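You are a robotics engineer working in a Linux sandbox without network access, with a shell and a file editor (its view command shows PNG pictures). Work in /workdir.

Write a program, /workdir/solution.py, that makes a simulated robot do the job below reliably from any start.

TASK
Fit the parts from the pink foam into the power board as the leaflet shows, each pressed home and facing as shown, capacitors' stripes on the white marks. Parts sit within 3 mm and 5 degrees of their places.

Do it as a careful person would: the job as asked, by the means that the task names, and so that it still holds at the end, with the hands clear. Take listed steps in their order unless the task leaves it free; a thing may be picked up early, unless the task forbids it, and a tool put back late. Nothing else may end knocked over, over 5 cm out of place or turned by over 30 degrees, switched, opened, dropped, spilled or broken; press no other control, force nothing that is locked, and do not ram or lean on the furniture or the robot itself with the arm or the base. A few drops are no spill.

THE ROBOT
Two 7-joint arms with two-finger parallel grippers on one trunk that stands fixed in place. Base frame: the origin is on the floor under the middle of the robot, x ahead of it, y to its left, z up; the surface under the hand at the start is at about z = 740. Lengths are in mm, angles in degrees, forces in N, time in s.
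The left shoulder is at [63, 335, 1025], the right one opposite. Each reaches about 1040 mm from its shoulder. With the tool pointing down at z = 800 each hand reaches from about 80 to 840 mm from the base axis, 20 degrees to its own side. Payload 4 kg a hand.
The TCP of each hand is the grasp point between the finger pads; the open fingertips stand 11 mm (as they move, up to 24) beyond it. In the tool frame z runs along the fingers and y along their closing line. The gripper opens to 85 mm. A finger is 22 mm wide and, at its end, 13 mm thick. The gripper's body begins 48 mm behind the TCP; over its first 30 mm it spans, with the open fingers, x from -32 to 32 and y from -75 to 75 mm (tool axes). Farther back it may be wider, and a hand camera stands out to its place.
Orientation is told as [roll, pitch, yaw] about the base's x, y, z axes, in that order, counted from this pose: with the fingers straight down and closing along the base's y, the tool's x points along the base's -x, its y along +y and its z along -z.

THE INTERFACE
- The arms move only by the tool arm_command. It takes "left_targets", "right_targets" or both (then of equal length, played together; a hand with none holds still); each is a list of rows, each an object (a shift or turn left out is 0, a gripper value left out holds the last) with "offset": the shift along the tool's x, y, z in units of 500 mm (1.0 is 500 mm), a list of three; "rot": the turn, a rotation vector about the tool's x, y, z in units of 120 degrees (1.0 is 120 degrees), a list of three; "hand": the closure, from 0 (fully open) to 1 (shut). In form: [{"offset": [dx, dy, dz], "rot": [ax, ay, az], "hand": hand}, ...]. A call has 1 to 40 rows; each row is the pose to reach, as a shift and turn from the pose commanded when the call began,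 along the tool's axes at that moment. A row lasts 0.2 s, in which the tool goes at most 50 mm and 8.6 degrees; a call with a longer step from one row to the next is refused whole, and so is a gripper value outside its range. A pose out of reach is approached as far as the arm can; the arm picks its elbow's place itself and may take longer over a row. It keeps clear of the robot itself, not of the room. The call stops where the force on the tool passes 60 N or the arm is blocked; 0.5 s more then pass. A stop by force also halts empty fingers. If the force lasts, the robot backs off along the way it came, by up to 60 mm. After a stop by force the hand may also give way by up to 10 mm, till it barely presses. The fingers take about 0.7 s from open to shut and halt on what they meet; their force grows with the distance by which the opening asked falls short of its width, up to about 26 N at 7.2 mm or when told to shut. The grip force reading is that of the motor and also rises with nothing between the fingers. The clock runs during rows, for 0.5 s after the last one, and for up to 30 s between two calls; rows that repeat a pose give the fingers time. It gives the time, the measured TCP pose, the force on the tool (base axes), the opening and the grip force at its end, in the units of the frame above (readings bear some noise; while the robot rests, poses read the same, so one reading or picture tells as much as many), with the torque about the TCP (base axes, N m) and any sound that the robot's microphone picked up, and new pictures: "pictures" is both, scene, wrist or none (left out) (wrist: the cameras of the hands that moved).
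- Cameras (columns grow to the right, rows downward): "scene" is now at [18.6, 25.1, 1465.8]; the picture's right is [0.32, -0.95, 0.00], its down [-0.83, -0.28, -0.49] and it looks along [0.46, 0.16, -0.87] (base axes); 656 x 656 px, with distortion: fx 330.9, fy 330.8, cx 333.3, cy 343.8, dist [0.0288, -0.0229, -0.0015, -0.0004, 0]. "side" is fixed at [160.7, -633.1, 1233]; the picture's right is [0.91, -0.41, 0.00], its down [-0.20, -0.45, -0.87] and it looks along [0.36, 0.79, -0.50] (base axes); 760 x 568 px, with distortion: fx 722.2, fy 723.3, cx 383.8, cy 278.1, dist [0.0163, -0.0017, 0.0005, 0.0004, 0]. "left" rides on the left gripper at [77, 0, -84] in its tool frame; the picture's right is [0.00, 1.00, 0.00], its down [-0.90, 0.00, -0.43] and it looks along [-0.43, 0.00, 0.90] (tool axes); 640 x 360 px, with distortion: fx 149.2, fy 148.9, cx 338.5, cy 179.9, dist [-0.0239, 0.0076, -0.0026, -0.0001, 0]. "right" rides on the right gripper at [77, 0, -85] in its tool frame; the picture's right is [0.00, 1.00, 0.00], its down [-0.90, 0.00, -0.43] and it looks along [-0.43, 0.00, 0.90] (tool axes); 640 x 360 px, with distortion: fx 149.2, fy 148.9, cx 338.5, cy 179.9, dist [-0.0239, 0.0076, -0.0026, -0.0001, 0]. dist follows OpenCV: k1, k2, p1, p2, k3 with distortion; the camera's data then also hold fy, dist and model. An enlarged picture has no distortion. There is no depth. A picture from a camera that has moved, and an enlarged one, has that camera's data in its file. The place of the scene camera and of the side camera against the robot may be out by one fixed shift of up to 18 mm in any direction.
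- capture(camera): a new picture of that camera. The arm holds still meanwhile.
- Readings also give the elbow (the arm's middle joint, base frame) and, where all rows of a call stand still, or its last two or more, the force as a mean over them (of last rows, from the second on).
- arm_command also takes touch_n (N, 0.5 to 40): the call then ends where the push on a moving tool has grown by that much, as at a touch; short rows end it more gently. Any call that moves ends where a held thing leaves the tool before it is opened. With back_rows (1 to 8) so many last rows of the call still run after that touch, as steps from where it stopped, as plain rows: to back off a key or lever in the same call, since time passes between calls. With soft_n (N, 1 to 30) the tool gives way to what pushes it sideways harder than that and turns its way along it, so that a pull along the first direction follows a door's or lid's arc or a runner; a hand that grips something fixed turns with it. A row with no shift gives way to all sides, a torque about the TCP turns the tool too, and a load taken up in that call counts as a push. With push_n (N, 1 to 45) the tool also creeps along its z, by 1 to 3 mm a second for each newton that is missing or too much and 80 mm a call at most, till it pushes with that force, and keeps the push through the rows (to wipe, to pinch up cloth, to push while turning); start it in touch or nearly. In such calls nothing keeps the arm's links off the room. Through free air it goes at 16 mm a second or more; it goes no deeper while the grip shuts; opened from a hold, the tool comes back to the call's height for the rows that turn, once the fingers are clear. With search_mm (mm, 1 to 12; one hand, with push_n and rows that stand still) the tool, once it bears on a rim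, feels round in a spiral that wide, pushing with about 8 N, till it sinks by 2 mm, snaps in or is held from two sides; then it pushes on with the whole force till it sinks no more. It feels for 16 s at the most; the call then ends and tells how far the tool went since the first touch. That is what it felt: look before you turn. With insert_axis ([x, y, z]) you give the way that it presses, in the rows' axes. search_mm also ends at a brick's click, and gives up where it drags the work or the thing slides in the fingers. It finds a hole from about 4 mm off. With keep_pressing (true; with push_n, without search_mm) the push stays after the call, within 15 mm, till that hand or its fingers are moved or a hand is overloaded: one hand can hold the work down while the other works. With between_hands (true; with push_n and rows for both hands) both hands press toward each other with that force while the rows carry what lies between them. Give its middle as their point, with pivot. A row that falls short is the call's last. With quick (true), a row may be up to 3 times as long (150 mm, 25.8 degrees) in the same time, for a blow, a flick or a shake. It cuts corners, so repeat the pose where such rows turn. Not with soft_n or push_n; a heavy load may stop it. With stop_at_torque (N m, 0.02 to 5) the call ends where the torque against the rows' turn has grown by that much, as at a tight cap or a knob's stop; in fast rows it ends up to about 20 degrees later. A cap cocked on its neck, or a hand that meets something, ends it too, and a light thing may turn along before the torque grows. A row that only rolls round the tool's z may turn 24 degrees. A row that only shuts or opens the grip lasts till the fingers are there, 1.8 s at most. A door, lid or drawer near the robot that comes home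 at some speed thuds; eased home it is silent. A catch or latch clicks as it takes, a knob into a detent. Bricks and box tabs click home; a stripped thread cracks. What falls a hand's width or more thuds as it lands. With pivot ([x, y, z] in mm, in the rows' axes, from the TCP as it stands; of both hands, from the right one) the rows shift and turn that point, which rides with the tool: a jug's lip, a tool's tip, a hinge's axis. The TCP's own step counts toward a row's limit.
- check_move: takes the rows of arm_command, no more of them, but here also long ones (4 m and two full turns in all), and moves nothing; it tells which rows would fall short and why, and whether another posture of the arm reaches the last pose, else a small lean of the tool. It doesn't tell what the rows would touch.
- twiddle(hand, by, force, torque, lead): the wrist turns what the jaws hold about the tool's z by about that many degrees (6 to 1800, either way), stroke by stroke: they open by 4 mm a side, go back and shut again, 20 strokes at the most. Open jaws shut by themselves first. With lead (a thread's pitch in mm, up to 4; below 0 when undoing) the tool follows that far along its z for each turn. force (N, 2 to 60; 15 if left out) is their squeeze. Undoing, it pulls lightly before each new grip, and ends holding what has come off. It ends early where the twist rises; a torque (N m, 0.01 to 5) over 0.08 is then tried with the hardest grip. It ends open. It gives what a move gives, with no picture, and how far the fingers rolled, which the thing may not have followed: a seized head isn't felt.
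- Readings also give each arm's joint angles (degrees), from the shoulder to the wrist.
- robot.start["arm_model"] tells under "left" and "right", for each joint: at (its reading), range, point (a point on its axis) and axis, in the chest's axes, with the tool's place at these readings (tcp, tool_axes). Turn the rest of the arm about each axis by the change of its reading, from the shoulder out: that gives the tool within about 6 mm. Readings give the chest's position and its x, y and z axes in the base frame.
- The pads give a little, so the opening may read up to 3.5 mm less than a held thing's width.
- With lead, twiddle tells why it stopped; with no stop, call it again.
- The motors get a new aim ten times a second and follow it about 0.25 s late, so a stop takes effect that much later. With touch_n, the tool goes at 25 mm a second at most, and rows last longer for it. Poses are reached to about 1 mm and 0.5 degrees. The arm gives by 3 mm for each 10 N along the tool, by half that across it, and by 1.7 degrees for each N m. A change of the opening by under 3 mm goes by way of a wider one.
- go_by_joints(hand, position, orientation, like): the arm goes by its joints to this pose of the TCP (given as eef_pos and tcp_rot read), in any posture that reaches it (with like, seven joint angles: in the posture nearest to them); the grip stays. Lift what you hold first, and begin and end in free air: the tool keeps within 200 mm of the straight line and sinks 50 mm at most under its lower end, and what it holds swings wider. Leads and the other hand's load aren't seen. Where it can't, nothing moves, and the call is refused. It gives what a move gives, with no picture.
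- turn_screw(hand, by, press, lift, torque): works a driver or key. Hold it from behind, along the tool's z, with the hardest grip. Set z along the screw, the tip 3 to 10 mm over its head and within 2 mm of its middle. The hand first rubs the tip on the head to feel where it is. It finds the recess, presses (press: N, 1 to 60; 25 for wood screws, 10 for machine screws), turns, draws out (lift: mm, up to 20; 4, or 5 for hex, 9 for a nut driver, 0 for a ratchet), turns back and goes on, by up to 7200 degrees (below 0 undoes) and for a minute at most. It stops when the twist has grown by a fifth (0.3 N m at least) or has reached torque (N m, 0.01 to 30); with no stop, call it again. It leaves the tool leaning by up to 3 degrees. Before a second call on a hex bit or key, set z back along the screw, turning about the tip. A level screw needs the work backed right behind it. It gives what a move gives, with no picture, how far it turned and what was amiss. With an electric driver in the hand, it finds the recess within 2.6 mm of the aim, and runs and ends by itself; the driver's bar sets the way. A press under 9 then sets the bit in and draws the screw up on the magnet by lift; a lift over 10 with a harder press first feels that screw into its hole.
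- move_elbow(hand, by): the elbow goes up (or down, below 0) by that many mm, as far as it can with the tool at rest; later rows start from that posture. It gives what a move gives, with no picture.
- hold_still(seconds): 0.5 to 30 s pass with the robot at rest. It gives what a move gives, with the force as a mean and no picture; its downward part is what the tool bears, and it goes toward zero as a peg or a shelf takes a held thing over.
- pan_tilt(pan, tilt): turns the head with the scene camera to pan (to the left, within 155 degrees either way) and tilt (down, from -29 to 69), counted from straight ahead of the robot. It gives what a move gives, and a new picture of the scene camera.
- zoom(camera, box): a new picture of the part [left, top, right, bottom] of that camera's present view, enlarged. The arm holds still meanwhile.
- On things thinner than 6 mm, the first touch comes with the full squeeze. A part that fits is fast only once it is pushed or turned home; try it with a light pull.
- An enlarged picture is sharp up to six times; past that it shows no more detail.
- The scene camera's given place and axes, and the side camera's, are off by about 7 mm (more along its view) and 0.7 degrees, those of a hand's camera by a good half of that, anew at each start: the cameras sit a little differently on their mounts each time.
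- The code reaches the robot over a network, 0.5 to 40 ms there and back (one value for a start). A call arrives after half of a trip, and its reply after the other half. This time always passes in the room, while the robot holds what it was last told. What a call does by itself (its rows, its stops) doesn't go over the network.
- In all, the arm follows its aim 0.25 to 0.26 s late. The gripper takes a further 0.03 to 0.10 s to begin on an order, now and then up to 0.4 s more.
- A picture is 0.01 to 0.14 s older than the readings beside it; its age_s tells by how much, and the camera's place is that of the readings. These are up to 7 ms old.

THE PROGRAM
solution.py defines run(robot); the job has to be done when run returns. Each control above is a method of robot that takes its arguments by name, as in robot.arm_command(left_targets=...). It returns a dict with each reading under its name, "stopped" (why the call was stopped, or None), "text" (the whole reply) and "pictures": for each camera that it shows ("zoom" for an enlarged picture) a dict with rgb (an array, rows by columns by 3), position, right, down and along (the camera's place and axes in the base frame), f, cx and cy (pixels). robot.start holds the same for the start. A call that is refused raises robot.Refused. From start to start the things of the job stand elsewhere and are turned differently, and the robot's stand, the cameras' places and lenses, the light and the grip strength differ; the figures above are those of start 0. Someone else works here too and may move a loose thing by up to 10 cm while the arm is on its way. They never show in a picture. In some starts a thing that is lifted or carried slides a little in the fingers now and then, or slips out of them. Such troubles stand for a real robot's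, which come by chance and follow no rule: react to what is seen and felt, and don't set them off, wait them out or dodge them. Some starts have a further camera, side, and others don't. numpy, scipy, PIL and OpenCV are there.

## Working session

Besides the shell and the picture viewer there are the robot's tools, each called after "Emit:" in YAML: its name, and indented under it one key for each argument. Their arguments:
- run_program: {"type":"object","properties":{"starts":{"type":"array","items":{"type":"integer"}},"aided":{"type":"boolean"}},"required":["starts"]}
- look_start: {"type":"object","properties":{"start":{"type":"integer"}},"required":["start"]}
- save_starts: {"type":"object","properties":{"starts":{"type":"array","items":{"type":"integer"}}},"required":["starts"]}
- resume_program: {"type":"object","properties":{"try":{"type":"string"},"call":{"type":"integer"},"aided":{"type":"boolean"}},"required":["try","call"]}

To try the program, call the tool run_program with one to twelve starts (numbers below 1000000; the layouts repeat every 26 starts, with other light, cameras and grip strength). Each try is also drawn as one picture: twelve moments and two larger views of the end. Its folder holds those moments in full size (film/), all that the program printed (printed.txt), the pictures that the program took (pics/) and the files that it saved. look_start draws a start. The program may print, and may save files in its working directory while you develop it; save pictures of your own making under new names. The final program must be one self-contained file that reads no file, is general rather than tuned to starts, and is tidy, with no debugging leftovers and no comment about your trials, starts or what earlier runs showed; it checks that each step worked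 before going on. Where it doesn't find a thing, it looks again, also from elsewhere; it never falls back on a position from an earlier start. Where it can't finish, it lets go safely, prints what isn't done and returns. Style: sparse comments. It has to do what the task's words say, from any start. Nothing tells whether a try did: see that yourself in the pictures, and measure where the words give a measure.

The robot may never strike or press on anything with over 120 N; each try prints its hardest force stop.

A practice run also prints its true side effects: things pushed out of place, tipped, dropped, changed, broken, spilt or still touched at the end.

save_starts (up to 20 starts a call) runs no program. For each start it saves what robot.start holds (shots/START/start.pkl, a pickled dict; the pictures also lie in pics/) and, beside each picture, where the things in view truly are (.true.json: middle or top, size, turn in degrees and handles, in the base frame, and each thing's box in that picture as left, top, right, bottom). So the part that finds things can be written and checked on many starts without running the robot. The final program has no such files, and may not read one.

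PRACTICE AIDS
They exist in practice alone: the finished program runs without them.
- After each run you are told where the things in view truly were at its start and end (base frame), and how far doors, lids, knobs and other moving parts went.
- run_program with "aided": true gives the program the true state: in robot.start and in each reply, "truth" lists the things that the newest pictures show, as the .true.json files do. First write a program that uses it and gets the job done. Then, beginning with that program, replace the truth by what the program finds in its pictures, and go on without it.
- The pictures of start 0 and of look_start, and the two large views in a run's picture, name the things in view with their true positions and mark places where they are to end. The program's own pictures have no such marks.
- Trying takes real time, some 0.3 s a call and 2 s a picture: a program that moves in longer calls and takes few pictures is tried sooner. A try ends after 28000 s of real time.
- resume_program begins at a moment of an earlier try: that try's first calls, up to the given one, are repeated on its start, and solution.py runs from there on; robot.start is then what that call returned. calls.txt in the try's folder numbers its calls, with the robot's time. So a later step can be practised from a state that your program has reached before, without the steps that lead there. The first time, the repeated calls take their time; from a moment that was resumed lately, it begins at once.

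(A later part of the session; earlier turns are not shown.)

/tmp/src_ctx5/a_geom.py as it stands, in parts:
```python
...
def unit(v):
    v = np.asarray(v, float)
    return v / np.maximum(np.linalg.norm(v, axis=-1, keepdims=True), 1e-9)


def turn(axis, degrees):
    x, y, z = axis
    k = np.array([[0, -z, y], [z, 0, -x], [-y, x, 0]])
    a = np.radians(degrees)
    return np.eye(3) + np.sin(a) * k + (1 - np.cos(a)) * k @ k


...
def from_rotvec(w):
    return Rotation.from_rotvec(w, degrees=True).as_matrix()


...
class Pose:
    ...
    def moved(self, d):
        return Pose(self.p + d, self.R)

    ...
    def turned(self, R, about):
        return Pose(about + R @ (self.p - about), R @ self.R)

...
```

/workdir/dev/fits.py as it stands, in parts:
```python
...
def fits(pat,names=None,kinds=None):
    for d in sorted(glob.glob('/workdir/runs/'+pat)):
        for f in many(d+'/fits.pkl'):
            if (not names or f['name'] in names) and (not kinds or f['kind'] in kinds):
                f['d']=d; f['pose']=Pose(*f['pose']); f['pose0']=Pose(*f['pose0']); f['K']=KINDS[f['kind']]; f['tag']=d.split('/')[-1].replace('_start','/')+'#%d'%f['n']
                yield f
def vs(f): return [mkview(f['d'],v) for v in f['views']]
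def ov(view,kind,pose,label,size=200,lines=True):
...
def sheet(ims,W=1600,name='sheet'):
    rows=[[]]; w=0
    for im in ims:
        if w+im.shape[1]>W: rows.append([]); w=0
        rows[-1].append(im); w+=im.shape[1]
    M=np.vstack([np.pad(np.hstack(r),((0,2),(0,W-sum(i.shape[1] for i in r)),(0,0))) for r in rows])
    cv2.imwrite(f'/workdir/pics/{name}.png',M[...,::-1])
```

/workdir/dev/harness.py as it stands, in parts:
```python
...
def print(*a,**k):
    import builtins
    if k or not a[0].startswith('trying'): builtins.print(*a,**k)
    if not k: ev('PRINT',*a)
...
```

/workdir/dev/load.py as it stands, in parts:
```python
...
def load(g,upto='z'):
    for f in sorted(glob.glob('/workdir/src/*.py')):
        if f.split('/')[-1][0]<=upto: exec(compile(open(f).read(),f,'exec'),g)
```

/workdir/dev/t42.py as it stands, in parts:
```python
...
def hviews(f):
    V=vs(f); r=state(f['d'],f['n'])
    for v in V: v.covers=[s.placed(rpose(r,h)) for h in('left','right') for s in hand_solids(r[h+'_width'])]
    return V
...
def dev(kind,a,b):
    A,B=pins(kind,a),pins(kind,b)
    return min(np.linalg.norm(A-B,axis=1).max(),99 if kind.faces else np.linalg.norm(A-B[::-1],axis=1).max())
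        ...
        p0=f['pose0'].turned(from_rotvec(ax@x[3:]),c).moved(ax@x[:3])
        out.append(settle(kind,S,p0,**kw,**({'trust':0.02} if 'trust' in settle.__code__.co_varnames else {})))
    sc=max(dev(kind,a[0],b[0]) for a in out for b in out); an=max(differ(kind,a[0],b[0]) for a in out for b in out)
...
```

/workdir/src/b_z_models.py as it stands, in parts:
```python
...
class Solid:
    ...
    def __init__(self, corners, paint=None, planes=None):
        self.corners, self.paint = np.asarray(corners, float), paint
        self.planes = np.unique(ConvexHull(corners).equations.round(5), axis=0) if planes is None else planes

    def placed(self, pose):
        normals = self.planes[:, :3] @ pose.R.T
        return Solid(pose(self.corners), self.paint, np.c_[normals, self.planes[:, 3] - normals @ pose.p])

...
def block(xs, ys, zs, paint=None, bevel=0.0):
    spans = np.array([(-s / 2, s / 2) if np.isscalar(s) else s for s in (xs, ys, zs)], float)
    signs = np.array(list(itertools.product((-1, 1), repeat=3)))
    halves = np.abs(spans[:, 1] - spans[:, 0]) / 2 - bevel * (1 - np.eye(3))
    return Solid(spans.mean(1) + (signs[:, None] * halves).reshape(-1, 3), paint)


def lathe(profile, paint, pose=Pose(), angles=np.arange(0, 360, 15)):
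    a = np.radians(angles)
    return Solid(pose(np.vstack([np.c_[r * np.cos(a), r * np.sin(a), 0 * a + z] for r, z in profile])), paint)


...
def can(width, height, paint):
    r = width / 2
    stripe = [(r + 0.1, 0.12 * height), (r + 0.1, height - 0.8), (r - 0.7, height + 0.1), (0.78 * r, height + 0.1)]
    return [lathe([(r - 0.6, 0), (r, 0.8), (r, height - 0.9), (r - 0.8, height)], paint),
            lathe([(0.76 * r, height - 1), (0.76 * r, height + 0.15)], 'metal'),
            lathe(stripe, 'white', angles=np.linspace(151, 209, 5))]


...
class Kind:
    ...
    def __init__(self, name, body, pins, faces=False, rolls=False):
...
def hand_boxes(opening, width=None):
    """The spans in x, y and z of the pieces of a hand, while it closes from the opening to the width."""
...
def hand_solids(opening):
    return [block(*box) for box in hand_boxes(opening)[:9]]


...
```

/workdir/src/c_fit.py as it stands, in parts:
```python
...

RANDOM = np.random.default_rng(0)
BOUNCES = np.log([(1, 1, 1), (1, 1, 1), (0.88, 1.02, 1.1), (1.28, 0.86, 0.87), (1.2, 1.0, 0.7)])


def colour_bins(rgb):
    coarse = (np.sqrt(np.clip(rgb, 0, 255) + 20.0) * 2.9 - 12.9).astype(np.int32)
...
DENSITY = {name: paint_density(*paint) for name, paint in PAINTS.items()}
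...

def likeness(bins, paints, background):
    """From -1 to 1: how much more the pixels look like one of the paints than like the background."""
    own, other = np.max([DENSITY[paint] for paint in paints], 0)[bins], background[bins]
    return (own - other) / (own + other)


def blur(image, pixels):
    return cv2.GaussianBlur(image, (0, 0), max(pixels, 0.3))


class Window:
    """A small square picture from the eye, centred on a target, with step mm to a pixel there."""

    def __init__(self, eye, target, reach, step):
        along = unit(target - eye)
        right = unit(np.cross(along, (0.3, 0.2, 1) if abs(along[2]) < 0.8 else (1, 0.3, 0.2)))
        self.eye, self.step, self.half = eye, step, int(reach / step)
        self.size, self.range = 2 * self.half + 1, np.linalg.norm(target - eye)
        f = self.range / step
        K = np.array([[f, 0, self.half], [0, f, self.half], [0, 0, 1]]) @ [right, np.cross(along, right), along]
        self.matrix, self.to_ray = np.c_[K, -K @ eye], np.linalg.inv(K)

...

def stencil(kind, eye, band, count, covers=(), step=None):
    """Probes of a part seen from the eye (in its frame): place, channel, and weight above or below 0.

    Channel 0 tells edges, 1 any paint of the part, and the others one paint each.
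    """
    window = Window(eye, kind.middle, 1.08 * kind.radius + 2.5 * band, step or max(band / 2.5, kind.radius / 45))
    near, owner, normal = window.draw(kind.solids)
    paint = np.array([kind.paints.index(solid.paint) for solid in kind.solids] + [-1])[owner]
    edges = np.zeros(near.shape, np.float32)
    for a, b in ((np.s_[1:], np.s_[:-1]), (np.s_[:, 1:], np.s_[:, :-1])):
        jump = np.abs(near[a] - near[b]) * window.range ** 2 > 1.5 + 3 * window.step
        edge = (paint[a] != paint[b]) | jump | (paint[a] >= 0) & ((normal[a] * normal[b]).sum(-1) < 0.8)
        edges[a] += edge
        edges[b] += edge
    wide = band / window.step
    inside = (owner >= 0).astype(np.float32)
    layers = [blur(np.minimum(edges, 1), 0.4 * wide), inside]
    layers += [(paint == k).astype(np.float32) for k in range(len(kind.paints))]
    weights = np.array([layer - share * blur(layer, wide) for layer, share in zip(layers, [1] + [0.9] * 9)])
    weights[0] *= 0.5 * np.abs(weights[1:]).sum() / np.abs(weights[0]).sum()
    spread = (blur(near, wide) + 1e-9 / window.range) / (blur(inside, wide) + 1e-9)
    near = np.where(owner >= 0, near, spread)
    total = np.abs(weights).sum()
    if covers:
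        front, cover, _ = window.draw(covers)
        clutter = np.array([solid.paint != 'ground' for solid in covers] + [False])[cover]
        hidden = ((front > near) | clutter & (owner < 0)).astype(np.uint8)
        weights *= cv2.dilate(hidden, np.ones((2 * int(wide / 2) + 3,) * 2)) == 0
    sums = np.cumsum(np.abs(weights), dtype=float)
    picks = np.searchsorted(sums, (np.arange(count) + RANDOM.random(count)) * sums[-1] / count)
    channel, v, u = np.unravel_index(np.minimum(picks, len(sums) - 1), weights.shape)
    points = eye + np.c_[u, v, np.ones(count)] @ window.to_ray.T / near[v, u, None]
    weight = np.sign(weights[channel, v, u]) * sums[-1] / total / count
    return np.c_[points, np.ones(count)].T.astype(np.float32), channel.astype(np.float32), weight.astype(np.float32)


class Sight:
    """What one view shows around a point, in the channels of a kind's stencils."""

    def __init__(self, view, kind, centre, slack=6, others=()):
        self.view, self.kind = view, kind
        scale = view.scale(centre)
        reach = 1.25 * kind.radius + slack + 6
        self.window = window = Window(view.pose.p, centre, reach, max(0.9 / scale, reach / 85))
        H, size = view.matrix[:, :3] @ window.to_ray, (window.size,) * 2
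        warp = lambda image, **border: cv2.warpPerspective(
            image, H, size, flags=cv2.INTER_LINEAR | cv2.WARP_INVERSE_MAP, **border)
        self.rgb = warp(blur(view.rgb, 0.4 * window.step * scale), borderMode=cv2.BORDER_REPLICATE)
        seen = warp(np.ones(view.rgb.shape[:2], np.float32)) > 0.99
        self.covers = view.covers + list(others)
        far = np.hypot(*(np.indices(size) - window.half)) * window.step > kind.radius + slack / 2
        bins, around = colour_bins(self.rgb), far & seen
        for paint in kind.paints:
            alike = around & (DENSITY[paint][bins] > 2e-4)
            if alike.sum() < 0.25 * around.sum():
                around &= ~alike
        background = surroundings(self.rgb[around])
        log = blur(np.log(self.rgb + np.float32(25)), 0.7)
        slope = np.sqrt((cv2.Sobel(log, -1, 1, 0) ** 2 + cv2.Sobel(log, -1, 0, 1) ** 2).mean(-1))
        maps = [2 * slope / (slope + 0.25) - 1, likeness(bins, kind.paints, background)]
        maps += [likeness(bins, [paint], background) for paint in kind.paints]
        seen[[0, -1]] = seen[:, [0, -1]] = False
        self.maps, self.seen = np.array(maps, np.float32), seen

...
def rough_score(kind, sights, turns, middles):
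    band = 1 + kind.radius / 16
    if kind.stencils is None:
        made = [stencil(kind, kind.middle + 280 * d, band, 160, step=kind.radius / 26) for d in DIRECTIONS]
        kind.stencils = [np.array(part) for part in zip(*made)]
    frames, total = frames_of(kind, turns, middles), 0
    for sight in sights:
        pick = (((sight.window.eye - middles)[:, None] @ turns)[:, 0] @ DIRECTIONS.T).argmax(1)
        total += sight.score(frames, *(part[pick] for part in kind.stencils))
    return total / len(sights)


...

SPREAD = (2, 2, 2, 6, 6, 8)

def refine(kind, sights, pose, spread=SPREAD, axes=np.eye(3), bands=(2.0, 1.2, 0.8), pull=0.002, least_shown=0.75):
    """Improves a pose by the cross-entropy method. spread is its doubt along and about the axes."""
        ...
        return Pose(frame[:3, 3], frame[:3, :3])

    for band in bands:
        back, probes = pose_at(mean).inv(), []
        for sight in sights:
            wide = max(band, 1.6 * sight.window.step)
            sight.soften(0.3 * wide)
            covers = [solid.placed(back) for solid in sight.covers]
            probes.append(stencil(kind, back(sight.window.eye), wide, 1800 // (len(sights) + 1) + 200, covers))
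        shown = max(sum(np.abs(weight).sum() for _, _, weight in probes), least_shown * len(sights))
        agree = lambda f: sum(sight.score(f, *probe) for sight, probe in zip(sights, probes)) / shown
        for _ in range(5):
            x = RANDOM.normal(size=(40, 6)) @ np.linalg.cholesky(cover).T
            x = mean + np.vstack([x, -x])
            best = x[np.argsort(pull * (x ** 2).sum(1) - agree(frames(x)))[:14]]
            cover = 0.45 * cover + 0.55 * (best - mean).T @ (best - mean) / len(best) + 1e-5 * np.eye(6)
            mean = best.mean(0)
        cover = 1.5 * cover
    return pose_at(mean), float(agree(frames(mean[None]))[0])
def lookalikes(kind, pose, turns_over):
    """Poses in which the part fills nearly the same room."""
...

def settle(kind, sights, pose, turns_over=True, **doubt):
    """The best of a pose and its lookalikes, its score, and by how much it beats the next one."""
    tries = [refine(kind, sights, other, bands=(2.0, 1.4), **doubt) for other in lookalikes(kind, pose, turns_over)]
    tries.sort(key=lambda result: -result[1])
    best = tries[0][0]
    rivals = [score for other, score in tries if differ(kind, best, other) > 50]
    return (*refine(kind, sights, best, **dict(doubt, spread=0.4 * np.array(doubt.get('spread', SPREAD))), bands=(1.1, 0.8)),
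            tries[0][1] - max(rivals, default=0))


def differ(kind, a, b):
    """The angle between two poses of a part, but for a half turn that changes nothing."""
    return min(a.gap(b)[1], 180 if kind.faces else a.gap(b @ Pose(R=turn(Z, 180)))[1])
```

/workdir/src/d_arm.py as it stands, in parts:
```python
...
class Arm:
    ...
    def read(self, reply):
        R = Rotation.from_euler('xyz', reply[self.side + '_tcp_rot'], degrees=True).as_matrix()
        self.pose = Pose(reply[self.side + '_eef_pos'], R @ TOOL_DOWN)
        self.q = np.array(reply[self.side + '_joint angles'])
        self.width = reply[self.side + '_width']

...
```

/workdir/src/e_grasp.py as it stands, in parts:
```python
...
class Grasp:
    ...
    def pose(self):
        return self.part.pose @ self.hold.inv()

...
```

```bash
cd /workdir; pgrep -af t10.py; cat /tmp/t10.txt | cut -c1-180; cp -r src /tmp/src_ctx6a; python3 - <<'E'
p='src/c_fit.py'; s=open(p).read()
def rep(a,b,cnt=1):
    global s
    assert s.count(a)>=1,a
    s=s.replace(a,b)
rep('''def likeness(bins, paints, background):
    """From -1 to 1: how much more the pixels look like one of the paints than like the background."""
    own, other = np.max([DENSITY[paint] for paint in paints], 0)[bins], background[bins]
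    return (own - other) / (own + other)
''','''def likeness(bins, paints, background, rivals=()):
    """From -1 to 1: how much more the pixels look like one of the paints than like the background or a rival."""
    own = np.max([DENSITY[paint][bins] for paint in paints], 0)
    other = np.max([background[bins]] + [DENSITY[paint][bins] for paint in rivals], 0)
    return (own - other) / (own + other)
''')
rep('''    def __init__(self, eye, target, reach, step):
        along = unit(target - eye)
        right = unit(np.cross(along, (0.3, 0.2, 1) if abs(along[2]) < 0.8 else (1, 0.3, 0.2)))
''','''    def __init__(self, eye, target, reach, step, right=None):
        along = unit(target - eye)
        right = np.cross(along, Z if abs(along[2]) < 0.8 else X) if right is None else right
        self.right = right = unit(right - along * (along @ right))
''')
rep('''def stencil(kind, eye, band, count, covers=(), step=None):
    """Probes of a part seen from the eye (in its frame): place, channel, and weight above or below 0.

    Channel 0 tells edges, 1 any paint of the part, and the others one paint each.
    """
    window = Window(eye, kind.middle, 1.08 * kind.radius + 2.5 * band, step or max(band / 2.5, kind.radius / 45))
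''','''def slopes(image):
    return cv2.Sobel(image, -1, 1, 0), cv2.Sobel(image, -1, 0, 1)


def stencil(kind, eye, band, count, step, covers=(), right=None):
    """Probes of a part seen from the eye (in its frame): place, channel, and weight above or below 0.

    Channel 0 tells edges, 1 any paint of the part, and the next ones one paint each. The last ones
    tell edges by their slant, and are used if the picture's right is given.
    """
    window = Window(eye, kind.middle, 1.08 * kind.radius + 2.5 * band, step, right)
''')
rep('''    weights[0] *= 0.5 * np.abs(weights[1:]).sum() / np.abs(weights[0]).sum()
''','''    weights[0] *= (0.5 if right is None else EDGE) * np.abs(weights[1:]).sum() / np.abs(weights[0]).sum()
''')
rep('''    weight = np.sign(weights[channel, v, u]) * sums[-1] / total / count
''','''    weight = np.sign(weights[channel, v, u]) * sums[-1] / total / count
    if right is not None:
        du, dv = slopes(blur(np.minimum(edges, 1), 1))
        slant = np.arctan2(blur(2 * du * dv, 0.7 * wide), blur(du * du - dv * dv, 0.7 * wide))[v, u] / (2 * np.pi)
        channel = np.where(channel, channel, len(layers) + np.rint(slant * SLANTS) % SLANTS)
''')
rep('''        log = blur(np.log(self.rgb + np.float32(25)), 0.7)
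        slope = np.sqrt((cv2.Sobel(log, -1, 1, 0) ** 2 + cv2.Sobel(log, -1, 0, 1) ** 2).mean(-1))
        maps = [2 * slope / (slope + 0.25) - 1, likeness(bins, kind.paints, background)]
        maps += [likeness(bins, [paint], background) for paint in kind.paints]
''','''        du, dv = slopes(blur(np.log(self.rgb + np.float32(25)), 0.7))
        across = np.array([np.sqrt(((du * np.cos(a) + dv * np.sin(a)) ** 2).mean(-1))
                           for a in np.arange(SLANTS) * np.pi / SLANTS])
        edges = np.vstack([across.max(0)[None], (across - SELECT * np.roll(across, SLANTS // 2, 0)).clip(0)])
        edges = 2 * edges / (edges + 0.25) - 1
        maps = [edges[0], likeness(bins, kind.paints, background)]
        maps += [likeness(bins, [paint], background, [p for p in kind.paints if p != paint and {p, paint} != {'white', 'metal'}])
                 for paint in kind.paints] + list(edges[1:])
''')
rep("RANDOM = np.random.default_rng(0)\n","RANDOM = np.random.default_rng(0)\nSLANTS = 8\nimport os\nEDGE, SELECT = float(os.environ.get('EDGE', 1)), float(os.environ.get('SELECT', 1))\n")
rep("stencil(kind, kind.middle + 280 * d, band, 160, step=kind.radius / 26)","stencil(kind, kind.middle + 280 * d, band, 160, kind.radius / 26)")
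rep('''            probes.append(stencil(kind, back(sight.window.eye), wide, 1800 // (len(sights) + 1) + 200, covers))
''','''            probes.append(stencil(kind, back(sight.window.eye), wide, 1800 // (len(sights) + 1) + 200,
                                  max(wide / 2.5, kind.radius / 45), covers, back.R @ sight.window.right))
''')
rep('''def settle(kind, sights, pose, turns_over=True, **doubt):
    """The best of a pose and its lookalikes, its score, and by how much it beats the next one."""
    tries = [refine(kind, sights, other, bands=(2.0, 1.4), **doubt) for other in lookalikes(kind, pose, turns_over)]
    tries.sort(key=lambda result: -result[1])
''','''def settle(kind, sights, pose, turns_over=True, trust=0.0, **doubt):
    """The best of a pose, which has a lead of trust, and its lookalikes, its score, and how far it is ahead."""
    tries = [refine(kind, sights, other, bands=(2.0, 1.2), **doubt) for other in lookalikes(kind, pose, turns_over)]
    tries = [(other, score + trust * (differ(kind, pose, other) < 25)) for other, score in tries]
    tries.sort(key=lambda result: -result[1])
''')
open(p,'w').write(s)
p='src/b_z_models.py'; s=open(p).read()
rep('''    return [block(*box) for box in hand_boxes(opening)[:9]]
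''','''    """What a hand hides from a camera."""
    boxes = hand_boxes(opening)[:9]
    boxes[6, 1, 1], boxes[7, 1, 0], boxes[8, 0] = -opening / 2 - 2, opening / 2 + 2, (-32, 32)
    return [block(*box) for box in boxes]
''')
open(p,'w').write(s)
E
dev/r42 a
```

```text
1 foam [ 425.   -170.    752.84] 90.0 [266. 196.] board [ 0.46 -0.52 14.97] 0.5 [253.62 183.51] t 2.4 20.6 0.0
   19 C1 0.41, HS 0.39, HS 0.38, DC 0.48, CX 0.45, C4 0.43, CX 0.43, T1 0.31, RY 0.40, LF 0.36, T2 0.39, LF 0.35, C2 0.36, C2 0.31, C2 0.29, BD 0.29, C3 0.29, AC 0.28, C3 0.22
   rect [-0.21 -0.3   0.  ] -0.2
2 foam [ 424.   -120.    753.18] 90.0 [266. 194.] board [ 0.33 -0.28 14.67] 0.1 [252.54 183.59] t 2.2 9.8 0.0
   19 C1 0.47, T1 0.41, HS 0.43, LF 0.45, RY 0.48, LF 0.44, BD 0.43, AC 0.50, C2 0.42, DC 0.47, C3 0.44, CX 0.42, T2 0.39, C2 0.34, CX 0.33, C2 0.30, HS 0.25, C3 0.31, C4 0.16
   rect [-0.03 -0.15 -0.  ] 0.1
9 foam [ 622.   -170.    753.23] 90.0 [266. 194.] board [ 0.15  0.18 14.71] -0.1 [183.56 252.36] t 2.3 10.9 0.0
   19 HS 0.41, C2 0.46, CX 0.48, HS 0.36, LF 0.40, BD 0.42, LF 0.40, C1 0.34, C2 0.41, T1 0.30, C4 0.42, T2 0.39, CX 0.38, DC 0.36, AC 0.35, C3 0.30, RY 0.29, C2 0.24, C3 0.23
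   rect [ 0.09 -0.26  0.  ] -0.0
10 foam [ 372.   -120.    752.97] 0.0 [194. 266.] board [-0.54  0.09 14.82] 0.4 [182. 252.] t 2.0 12.2 0.0
   19 C1 0.46, LF 0.44, T2 0.47, C4 0.47, HS 0.37, C2 0.44, BD 0.43, RY 0.44, AC 0.50, CX 0.44, T1 0.31, DC 0.46, CX 0.43, C3 0.41, HS 0.30, C3 0.37, C2 0.35, C2 0.34, LF 0.17
   rect [-0.46 -0.09  0.  ] -0.4
13 foam [424.   -20.   753.27] 90.0 [266. 194.] board [ 0.49 -0.34 14.62] 0.4 [182.96 252.45] t 2.8 14.6 0.0
   19 T1 0.44, HS 0.46, C1 0.47, HS 0.46, C2 0.44, AC 0.50, CX 0.44, C2 0.41, DC 0.46, C2 0.41, C4 0.42, BD 0.40, C3 0.42, LF 0.37, C3 0.40, LF 0.35, T2 0.38, RY 0.37, CX 0.34
   rect [ 0.33 -0.69 -0.  ] 0.4
15 foam [474.   -19.   753.41] 90.0 [264. 194.] board [ 0.03  0.24 15.17] 0.0 [253.38 182.67] t 3.2 16.6 0.0
   19 C1 0.48, T1 0.41, RY 0.49, C2 0.46, C2 0.45, C3 0.45, T2 0.44, AC 0.50, BD 0.42, CX 0.42, HS 0.32, C4 0.37, LF 0.34, CX 0.34, C3 0.31, C2 0.27, LF 0.19, DC 0.19, HS 0.12
   rect [ 0.17 -0.37 -0.  ] -0.1
16 foam [ 573.   -119.    753.16] 90.0 [264. 196.] board [-0.21  0.6  14.92] 0.4 [252.76 183.2 ] t 3.5 16.4 0.0
   19 HS 0.40, HS 0.38, LF 0.43, CX 0.48, CX 0.48, C2 0.43, T1 0.32, AC 0.48, C3 0.42, BD 0.38, C3 0.40, C1 0.29, DC 0.38, C2 0.33, T2 0.33, LF 0.29, C2 0.26, RY 0.20, C4 0.18
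   rect [-0.1  -0.53  0.  ] 0.0
19 foam [523.   -70.   752.99] 0.0 [196. 266.] board [ 0.21  0.12 15.3 ] -0.2 [183.5  253.13] t 2.8 11.7 0.0
   19 T1 0.41, HS 0.44, C1 0.44, CX 0.50, DC 0.53, C2 0.44, LF 0.42, HS 0.36, AC 0.52, C4 0.43, LF 0.39, RY 0.42, C2 0.40, BD 0.41, T2 0.42, C3 0.40, CX 0.36, C2 0.31, C3 0.15
   rect [ 0.11 -0.42 -0.  ] 0.1
20 foam [ 423.   -170.    753.19] 0.0 [196. 266.] board [-0.23  0.37 15.01] -0.5 [183.11 252.44] t 2.6 16.0 0.0
   19 T1 0.38, CX 0.48, HS 0.38, C2 0.44, BD 0.42, HS 0.34, DC 0.46, C4 0.42, T2 0.41, C2 0.38, C3 0.39, C1 0.31, LF 0.34, AC 0.39, LF 0.24, C2 0.25, RY 0.18, CX 0.16, C3 0.14
   rect [ 0.33 -0.39 -0.  ] -0.1
21 foam [ 372.   -119.    752.83] 90.0 [264. 194.] board [-0.63  0.04 14.73] 0.2 [252.75 183.49] t 4.5 20.8 0.0
   19 T1 0.45, HS 0.40, C1 0.40, LF 0.44, DC 0.51, BD 0.45, HS 0.36, CX 0.43, C4 0.42, C2 0.40, CX 0.42, AC 0.47, C3 0.42, C3 0.41, RY 0.39, T2 0.37, LF 0.34, C2 0.32, C2 0.24
   rect [ 0.2 -0.4  0. ] 0.1
22 foam [ 475.   -120.    753.18] 90.0 [266. 196.] board [ 0.43 -0.22 14.91] 0.0 [252.79 183.14] t 4.2 20.0 0.0
   19 T1 0.44, HS 0.43, HS 0.42, LF 0.47, RY 0.51, LF 0.45, C1 0.39, AC 0.54, C2 0.42, T2 0.44, BD 0.42, CX 0.44, C4 0.42, DC 0.44, C2 0.38, C3 0.40, C3 0.36, C2 0.26, CX 0.22
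   rect [-0.17 -0.45 -0.  ] 0.0
24 foam [ 424.   -220.    753.09] 90.0 [266. 198.] board [ 0.25 -0.38 15.39] 0.3 [182.87 252.81] t 4.2 19.4 0.0
   19 T1 0.43, C1 0.46, HS 0.43, C2 0.47, LF 0.43, BD 0.41, AC 0.49, C4 0.42, CX 0.41, LF 0.37, DC 0.43, T2 0.39, RY 0.39, HS 0.30, C2 0.35, C3 0.37, C3 0.36, C2 0.33, CX 0.27
   rect [-0.18 -0.62 -0.  ] -0.1
cpu 55
cpu 60
AC 25 scatter [0.4 1.8 7.6] ang [ 1.8  2.1 16.7] prior [1.2 1.9 7.4] score [11.7 26.9 36.7]
BD 4 scatter [0.2 0.3 0.3] ang [0.9 1.  1.1] prior [0.9 1.2 1.3] score [24.4 26.  30.6]
C2 12 scatter [0.7 2.8 7.5] ang [  3.3  18.9 125.2] prior [1.4 1.8 8.4] score [22.4 23.9 28.2]
C3 19 scatter [0.7 1.4 5.5] ang [  5.3  27.9 177.8] prior [1.3 2.1 6.5] score [20.4 25.1 34.5]
C4 20 scatter [0.4 0.6 0.8] ang [1.1 1.4 2.4] prior [0.9 1.9 3.3] score [32.4 35.1 39.1]
CX 38 scatter [0.4 0.6 0.8] ang [1.2 1.5 2.4] prior [1.2 2.  2.4] score [11.7 25.5 30.7]
DC 21 scatter [0.3 0.4 1.1] ang [1.  1.4 2.2] prior [0.9 1.1 2.3] score [28.7 34.6 44.2]
RY 7 scatter [0.3 0.5 0.6] ang [1.  1.3 1.5] prior [1.2 1.7 1.9] score [28.6 30.3 38.3]
bad ['19#122', '2#573', '2#670', '2#824', '20#158', '20#248', '24#691', '24#871', '24#957', '9#108', '2#116', '2#867', '24#836']
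```

```bash
cd /workdir; EDGE=2 dev/r42 b | grep -v cpu; cat > dev/t43.py <<'E'
from t42 import *
R={r['tag']:r for h in(0,1) for r in pickle.load(open('/tmp/m_%s%d'%(sys.argv[1],h),'rb'))}
ims=[]
for f in fits('016_*',('measure',)):
    r=R.get(f['tag'])
    if r and r['scatter']>float(sys.argv[2]):
        V=hviews(f); P=[Pose(*p) for p in r['poses']]; i=int(np.argmax(r['scores'])); j=int(np.argmax([dev(f['K'],P[i],p) for p in P]))
        ims.append(np.hstack([ov(v,f['K'],P[k],'%s %d %.2f'%(f['tag'][4:],k,r['scores'][k]),196) for k in(i,j) for v in V]))
sheet(ims[:14]); print(len(ims))
E
cd dev; python3 t43.py b 1.5
```

```text
AC 25 scatter [0.4 1.5 8.2] ang [ 1.6  2.3 13.1] prior [1.1 2.2 5.3] score [15.7 26.9 36.3]
BD 4 scatter [0.2 0.4 0.6] ang [0.9 1.5 1.8] prior [0.9 1.2 1.3] score [24.9 25.7 29.9]
C2 12 scatter [1.  3.4 7.6] ang [  2.9  50.  149.8] prior [1.4 2.  8.3] score [22.9 24.  26.6]
C3 19 scatter [0.6 2.1 6.8] ang [  4.6  44.1 179.6] prior [1.4 2.2 8.6] score [17.  25.  33.5]
C4 20 scatter [0.4 0.5 0.8] ang [1.1 1.5 2.3] prior [0.9 1.8 3.5] score [31.5 33.8 36.2]
CX 38 scatter [0.3 0.5 1.5] ang [1.  1.4 2.1] prior [1.2 2.  2.5] score [10.6 27.4 30.7]
DC 21 scatter [0.2 0.4 1.1] ang [0.9 1.4 2.2] prior [0.9 1.1 2.1] score [29.5 34.6 41.5]
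RY 7 scatter [0.4 0.5 0.8] ang [1.2 1.5 1.6] prior [1.3 1.7 2. ] score [29.2 29.4 35.5]
bad ['19#122', '2#573', '2#670', '2#824', '20#158', '20#248', '24#641', '24#691', '24#957', '9#108', '2#116', '2#659', '2#756', '24#629']Traceback (most recent call last):
  File "/workdir/dev/t43.py", line 1, in <module>
    from t42 import *
  File "/workdir/dev/t42.py", line 5, in <module>
    half=int(sys.argv[2]) if len(sys.argv)>2 else None
         ~~~^^^^^^^^^^^^^
ValueError: invalid literal for int() with base 10: '1.5'
```

View /workdir/pics/sheet.png

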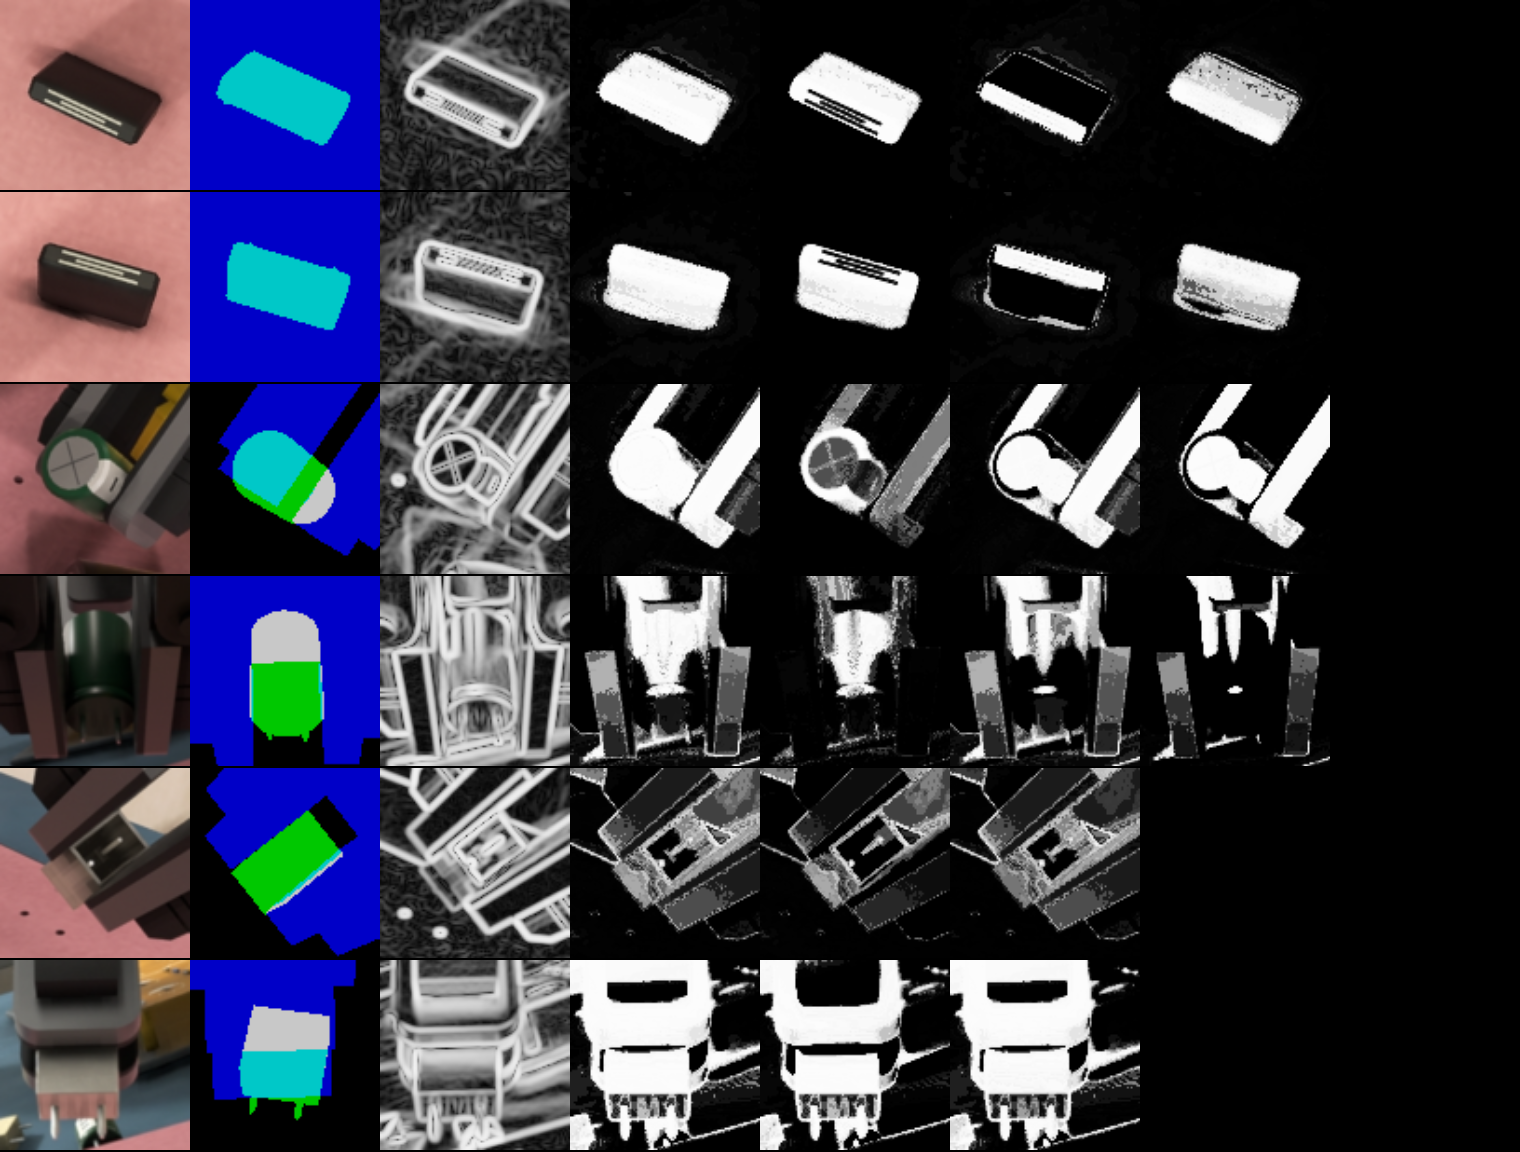

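```bash
cd /workdir/dev; sed -i "s/^half=.*/half=int(sys.argv[2]) if __name__=='__main__' and len(sys.argv)>2 else None/" t42.py; python3 t43.py b 1.5 && echo ok
```

```text
14
ok
```

View /workdir/pics/sheet.png

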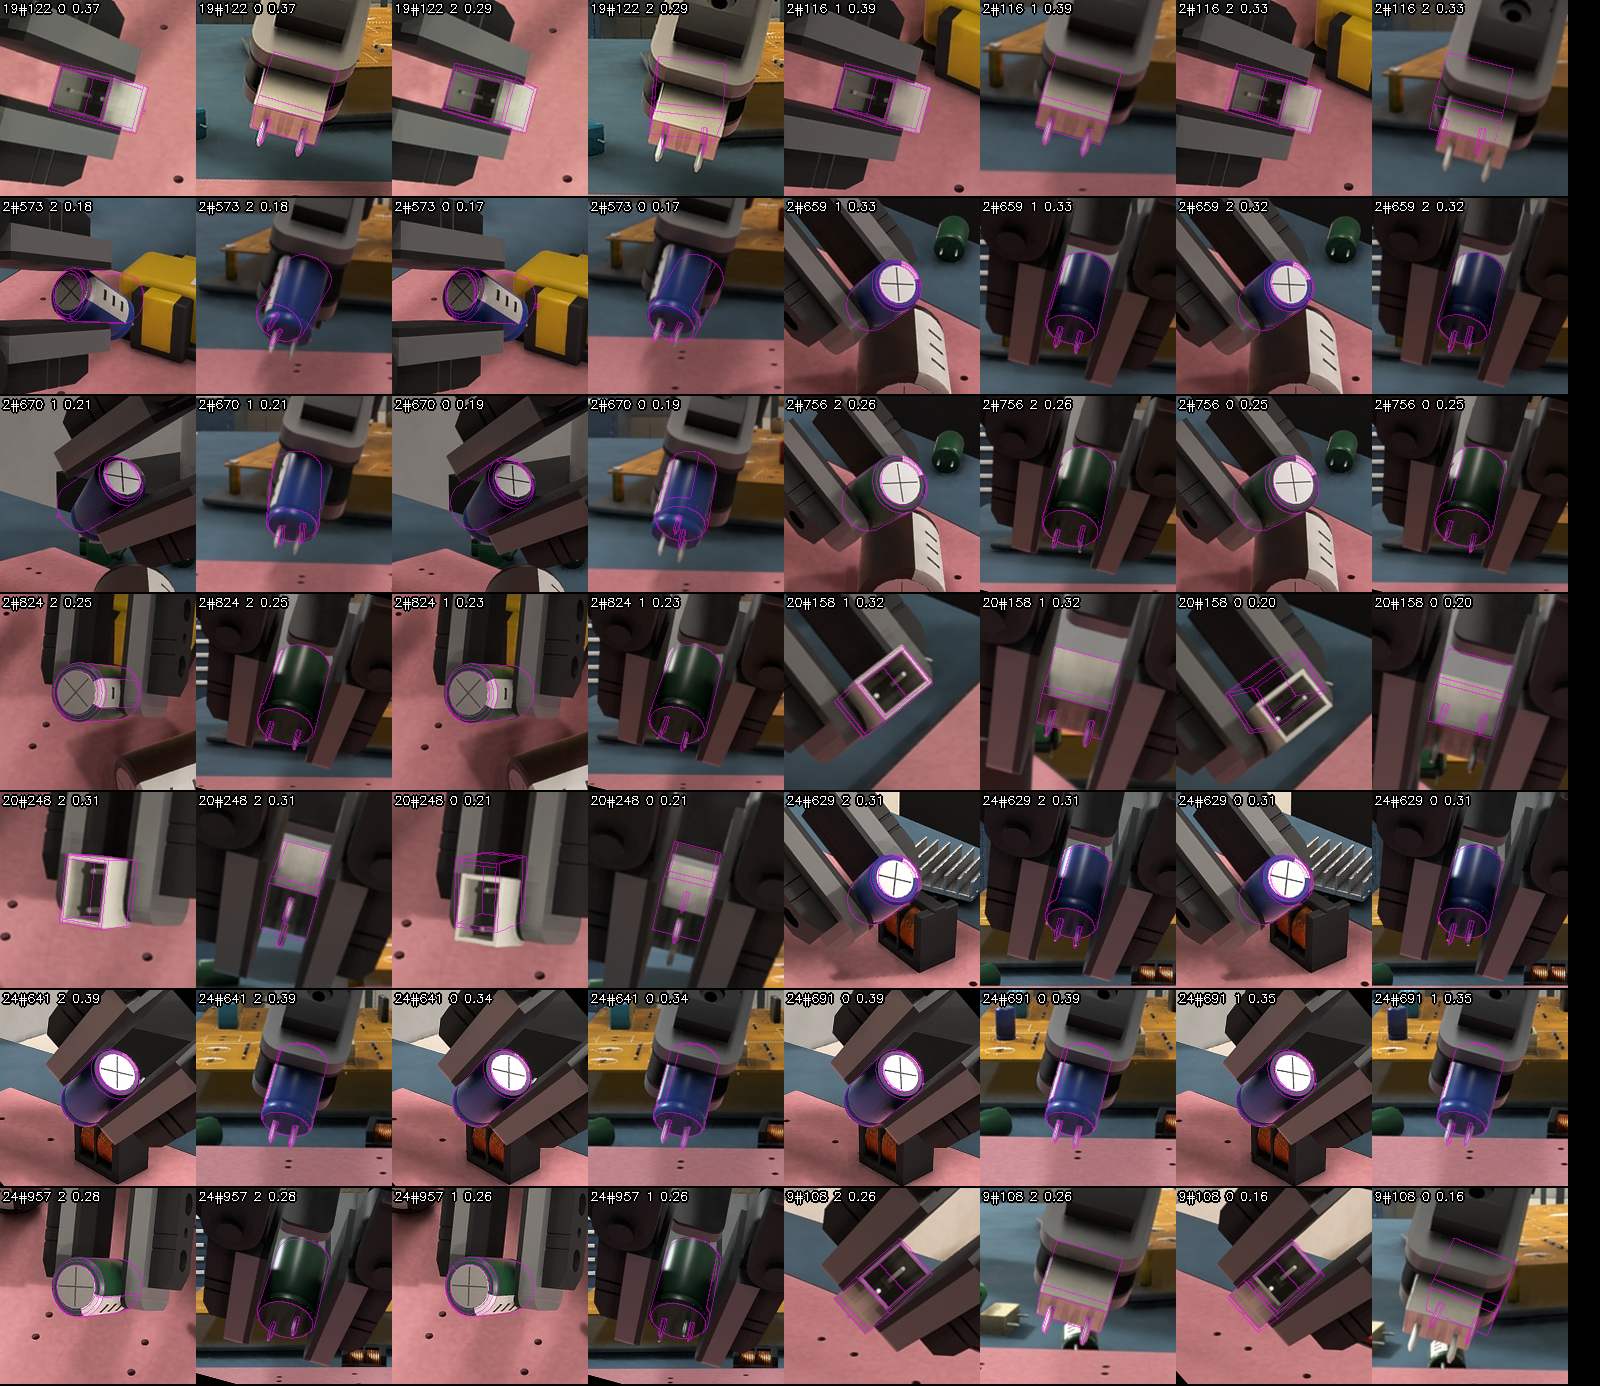

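```bash
cd /workdir; python3 - <<'E'
p='src/c_fit.py'; s=open(p).read()
def rep(a,b,cnt=1):
    global s
    assert s.count(a)>=1,a
    s=s.replace(a,b)
rep('''    spread = (blur(near, wide)''','''    marks = sum((layer for layer in layers[2:] if layer.sum() < 0.25 * inside.sum()), 0 * inside)
    weights *= 1 + MARK * (right is not None) * np.minimum(6 * blur(marks, wide), 1)
    spread = (blur(near, wide)''')
rep("EDGE, SELECT = float(os.environ.get('EDGE', 1)), float(os.environ.get('SELECT', 1))","EDGE, SELECT, MARK = float(os.environ.get('EDGE', 1.5)), float(os.environ.get('SELECT', 1)), float(os.environ.get('MARK', 2))")
a=s.index("def settle("); b=s.index("def differ")
s=s[:a]+'''def settle(kind, sights, pose, turns_over=True, trust=0.0, spread=SPREAD, axes=np.eye(3), **options):
    """The best fit from a pose and its lookalikes, its score, and by how much it beats those that face otherwise.

    Fits that face as the pose does have a lead of trust.
    """
    shakes = RANDOM.normal(size=(3, 6)).clip(-1.5, 1.5) * spread
    starts = lookalikes(kind, pose, turns_over) + [
        pose.turned(from_rotvec(axes @ x[3:]), pose(kind.middle)).moved(axes @ x[:3]) for x in (*shakes, *-shakes)]
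    tries = [refine(kind, sights, start, spread, axes, (2.0, 1.2), **options) for start in starts]
    tries = sorted(((other, score + trust * (differ(kind, pose, other) < 25)) for other, score in tries),
                   key=lambda result: -result[1])
    best, score = tries[0]
    margin = score - max((rival for other, rival in tries if differ(kind, best, other) > 50), default=0)
    return *refine(kind, sights, best, np.maximum(0.4 * np.array(spread), FINE), axes, (1.1, 0.8), **options), margin


'''+s[b:]
rep("SPREAD = (2, 2, 2, 6, 6, 8)","SPREAD, FINE = (2, 2, 2, 6, 6, 8), (0.4, 0.4, 0.4, 1, 1, 1)")
open(p,'w').write(s)
E
dev/r42 c; MARK=0 dev/r42 d | grep "^C[23]\|bad"
```

```text
cpu 168
cpu 170
AC 25 scatter [0.3 6.2 8.5] ang [ 1.8  3.4 12.9] prior [1.5 5.  7.6] score [18.2 23.  31.5]
BD 4 scatter [0.4 0.7 0.9] ang [1.3 1.9 2.3] prior [0.8 1.2 1.4] score [23.6 24.  28.2]
C2 12 scatter [0.6 0.8 2.3] ang [ 1.7  4.8 32.8] prior [1.4 2.1 2.1] score [15.1 19.8 25.5]
C3 19 scatter [ 0.5  1.7 10.2] ang [ 2.5 26.8 61.5] prior [1.5 2.5 6.7] score [13.5 22.7 30.1]
C4 20 scatter [0.3 0.5 1.8] ang [1.  1.3 3.9] prior [1.2 1.9 3.5] score [22.8 27.6 32.7]
CX 38 scatter [0.4 0.7 1.3] ang [1.2 1.7 2.4] prior [1.2 2.2 2.5] score [ 4.4 20.9 24.7]
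DC 21 scatter [0.3 0.4 0.7] ang [1.2 1.7 2.4] prior [0.9 1.2 2.5] score [27.  32.5 38. ]
RY 7 scatter [0.5 0.7 0.8] ang [0.9 1.7 1.9] prior [1.3 1.9 1.9] score [24.5 24.8 29. ]
bad ['13#126', '19#122', '2#104', '2#573', '2#670', '20#158', '24#641', '24#957', '16#92', '16#251', '19#703', '2#116', '20#170', '21#88', '24#629', '24#836', '9#95']
C2 12 scatter [0.5 0.8 2.3] ang [ 1.6  3.2 31.2] prior [1.3 2.  2.2] score [22.4 23.8 29.1]
C3 19 scatter [0.6 1.1 2. ] ang [ 3.5 15.8 44.2] prior [1.2 2.  6.4] score [17.7 25.9 34. ]
bad ['19#122', '2#573', '2#670', '20#158', '24#836']
```

```bash
cd /workdir; sed -i 's/    weights \*= 1 + MARK/    weights[0] *= 1 + MARK/' src/c_fit.py; MARK=1.5 dev/r42 e | grep "^C[23]\|bad\|AC"; cd dev; python3 t43.py d 1.2
```

```text
AC 25 scatter [0.3 0.5 6.8] ang [1.4 2.1 3.6] prior [1.1 2.3 5.2] score [21.8 25.3 34. ]
C2 12 scatter [0.6 2.4 3.7] ang [ 2.5 22.  57.7] prior [1.4 2.  6.8] score [20.5 22.5 25.7]
C3 19 scatter [0.5 1.6 6.6] ang [  3.6  17.2 121.2] prior [1.6 2.5 8.7] score [13.8 23.1 30.8]
bad ['10#421', '19#122', '2#573', '24#641', '24#691', '24#957', '2#756', '2#867', '24#629', '24#679', '24#836']
7
```

View /workdir/pics/sheet.png

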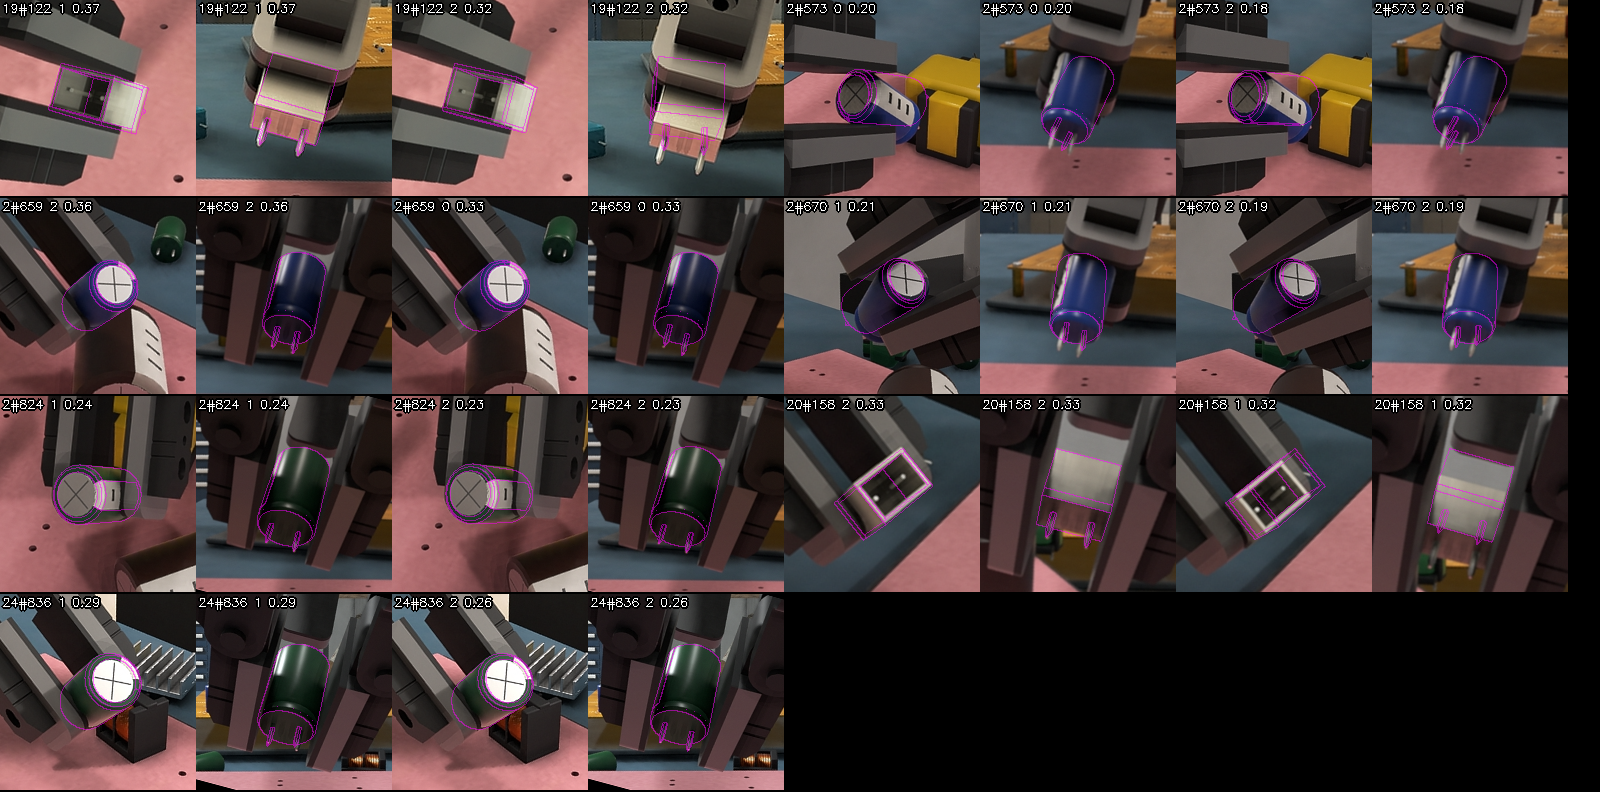

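```bash
cd /workdir; python3 - <<'E'
p='src/c_fit.py'; s=open(p).read()
def rep(a,b,cnt=1):
    global s
    assert s.count(a)>=1,a
    s=s.replace(a,b)
a=s.index("    marks = sum("); b=s.index("    spread = (blur(near")
s=s[:a]+s[b:]
a=s.index("import os\n"); b=s.index("BOUNCES =")
s=s[:a]+s[b:]
rep("(0.5 if right is None else EDGE)","(0.5 if right is None else 1.5)")
rep("across - SELECT * np.roll","across - np.roll")
rep('''    tries = sorted(((other, score + trust * (differ(kind, pose, other) < 25)) for other, score in tries),
                   key=lambda result: -result[1])
''','''    lead = lambda other: trust * (differ(kind, pose, other) < 25) / (1 + (pose.gap(other)[0] / 4) ** 2)
    tries = sorted(((other, score + lead(other)) for other, score in tries), key=lambda result: -result[1])
''')
rep("Fits that face as the pose does have a lead of trust.","Fits near the pose have a lead of trust.")
open(p,'w').write(s)
p='src/b_z_models.py'; s=open(p).read()
rep('''    return [lathe([(r - 0.6, 0)''','''    vents = [block(1.4 * r, 0.3 + r / 40, (height - 0.5, height + 0.2), 'white').placed(Pose(R=turn(Z, a))) for a in (45, -45)]
    return [lathe([(r - 0.6, 0)''')
rep("angles=np.linspace(151, 209, 5))]","angles=np.linspace(151, 209, 5))] + vents")
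open(p,'w').write(s)
E
sed -i "s/'trust':0.02/'trust':0.03/" dev/t42.py; dev/r42 f; cd dev; python3 - <<'E'
from fits import *
ims=[]
for f in list(fits('016_*',('press','inspect'),('C2','C3','C1'))):
    if f['name']=='press' or f['kind']=='C1':
        V=vs(f); S=[Sight(v,f['K'],f['pose'](f['K'].middle)) for v in V]; p,sc=refine(f['K'],S,f['pose'],(.5,.5,.5,1,1,5))
        ims+=[ov(V[0],f['K'],p,f['tag'],260,l) for l in(0,1)]
sheet(ims[:18],1560)
E
```

```text
cpu 123
cpu 130
AC 25 scatter [0.3 0.6 4.6] ang [ 1.6  2.1 12.9] prior [1.  2.4 5.4] score [25.4 27.5 36.9]
BD 4 scatter [0.5 0.8 1.1] ang [1.2 2.2 3.1] prior [1.  1.3 1.3] score [24.6 26.1 30.6]
C2 12 scatter [0.5 0.5 1.2] ang [2.  4.3 6. ] prior [1.5 1.9 2.4] score [19.6 21.2 25.8]
C3 19 scatter [0.6 1.3 4. ] ang [ 3.9 20.3 40.6] prior [1.5 2.2 6.4] score [14.3 23.6 30. ]
C4 20 scatter [0.4 0.6 0.9] ang [1.1 1.7 2.8] prior [1.  1.8 3.4] score [32.2 34.  38.1]
CX 38 scatter [0.3 0.5 1. ] ang [1.  1.2 3.2] prior [1.3 2.1 2.7] score [11.6 26.6 31.2]
DC 21 scatter [0.3 0.4 0.5] ang [1.1 1.5 2.4] prior [0.9 1.2 2.4] score [28.4 33.5 42.6]
RY 7 scatter [0.3 0.6 0.7] ang [0.9 1.7 1.8] prior [1.4 2.  2.1] score [29.6 30.9 36.5]
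bad ['19#122', '2#573', '2#670', '19#703']
```

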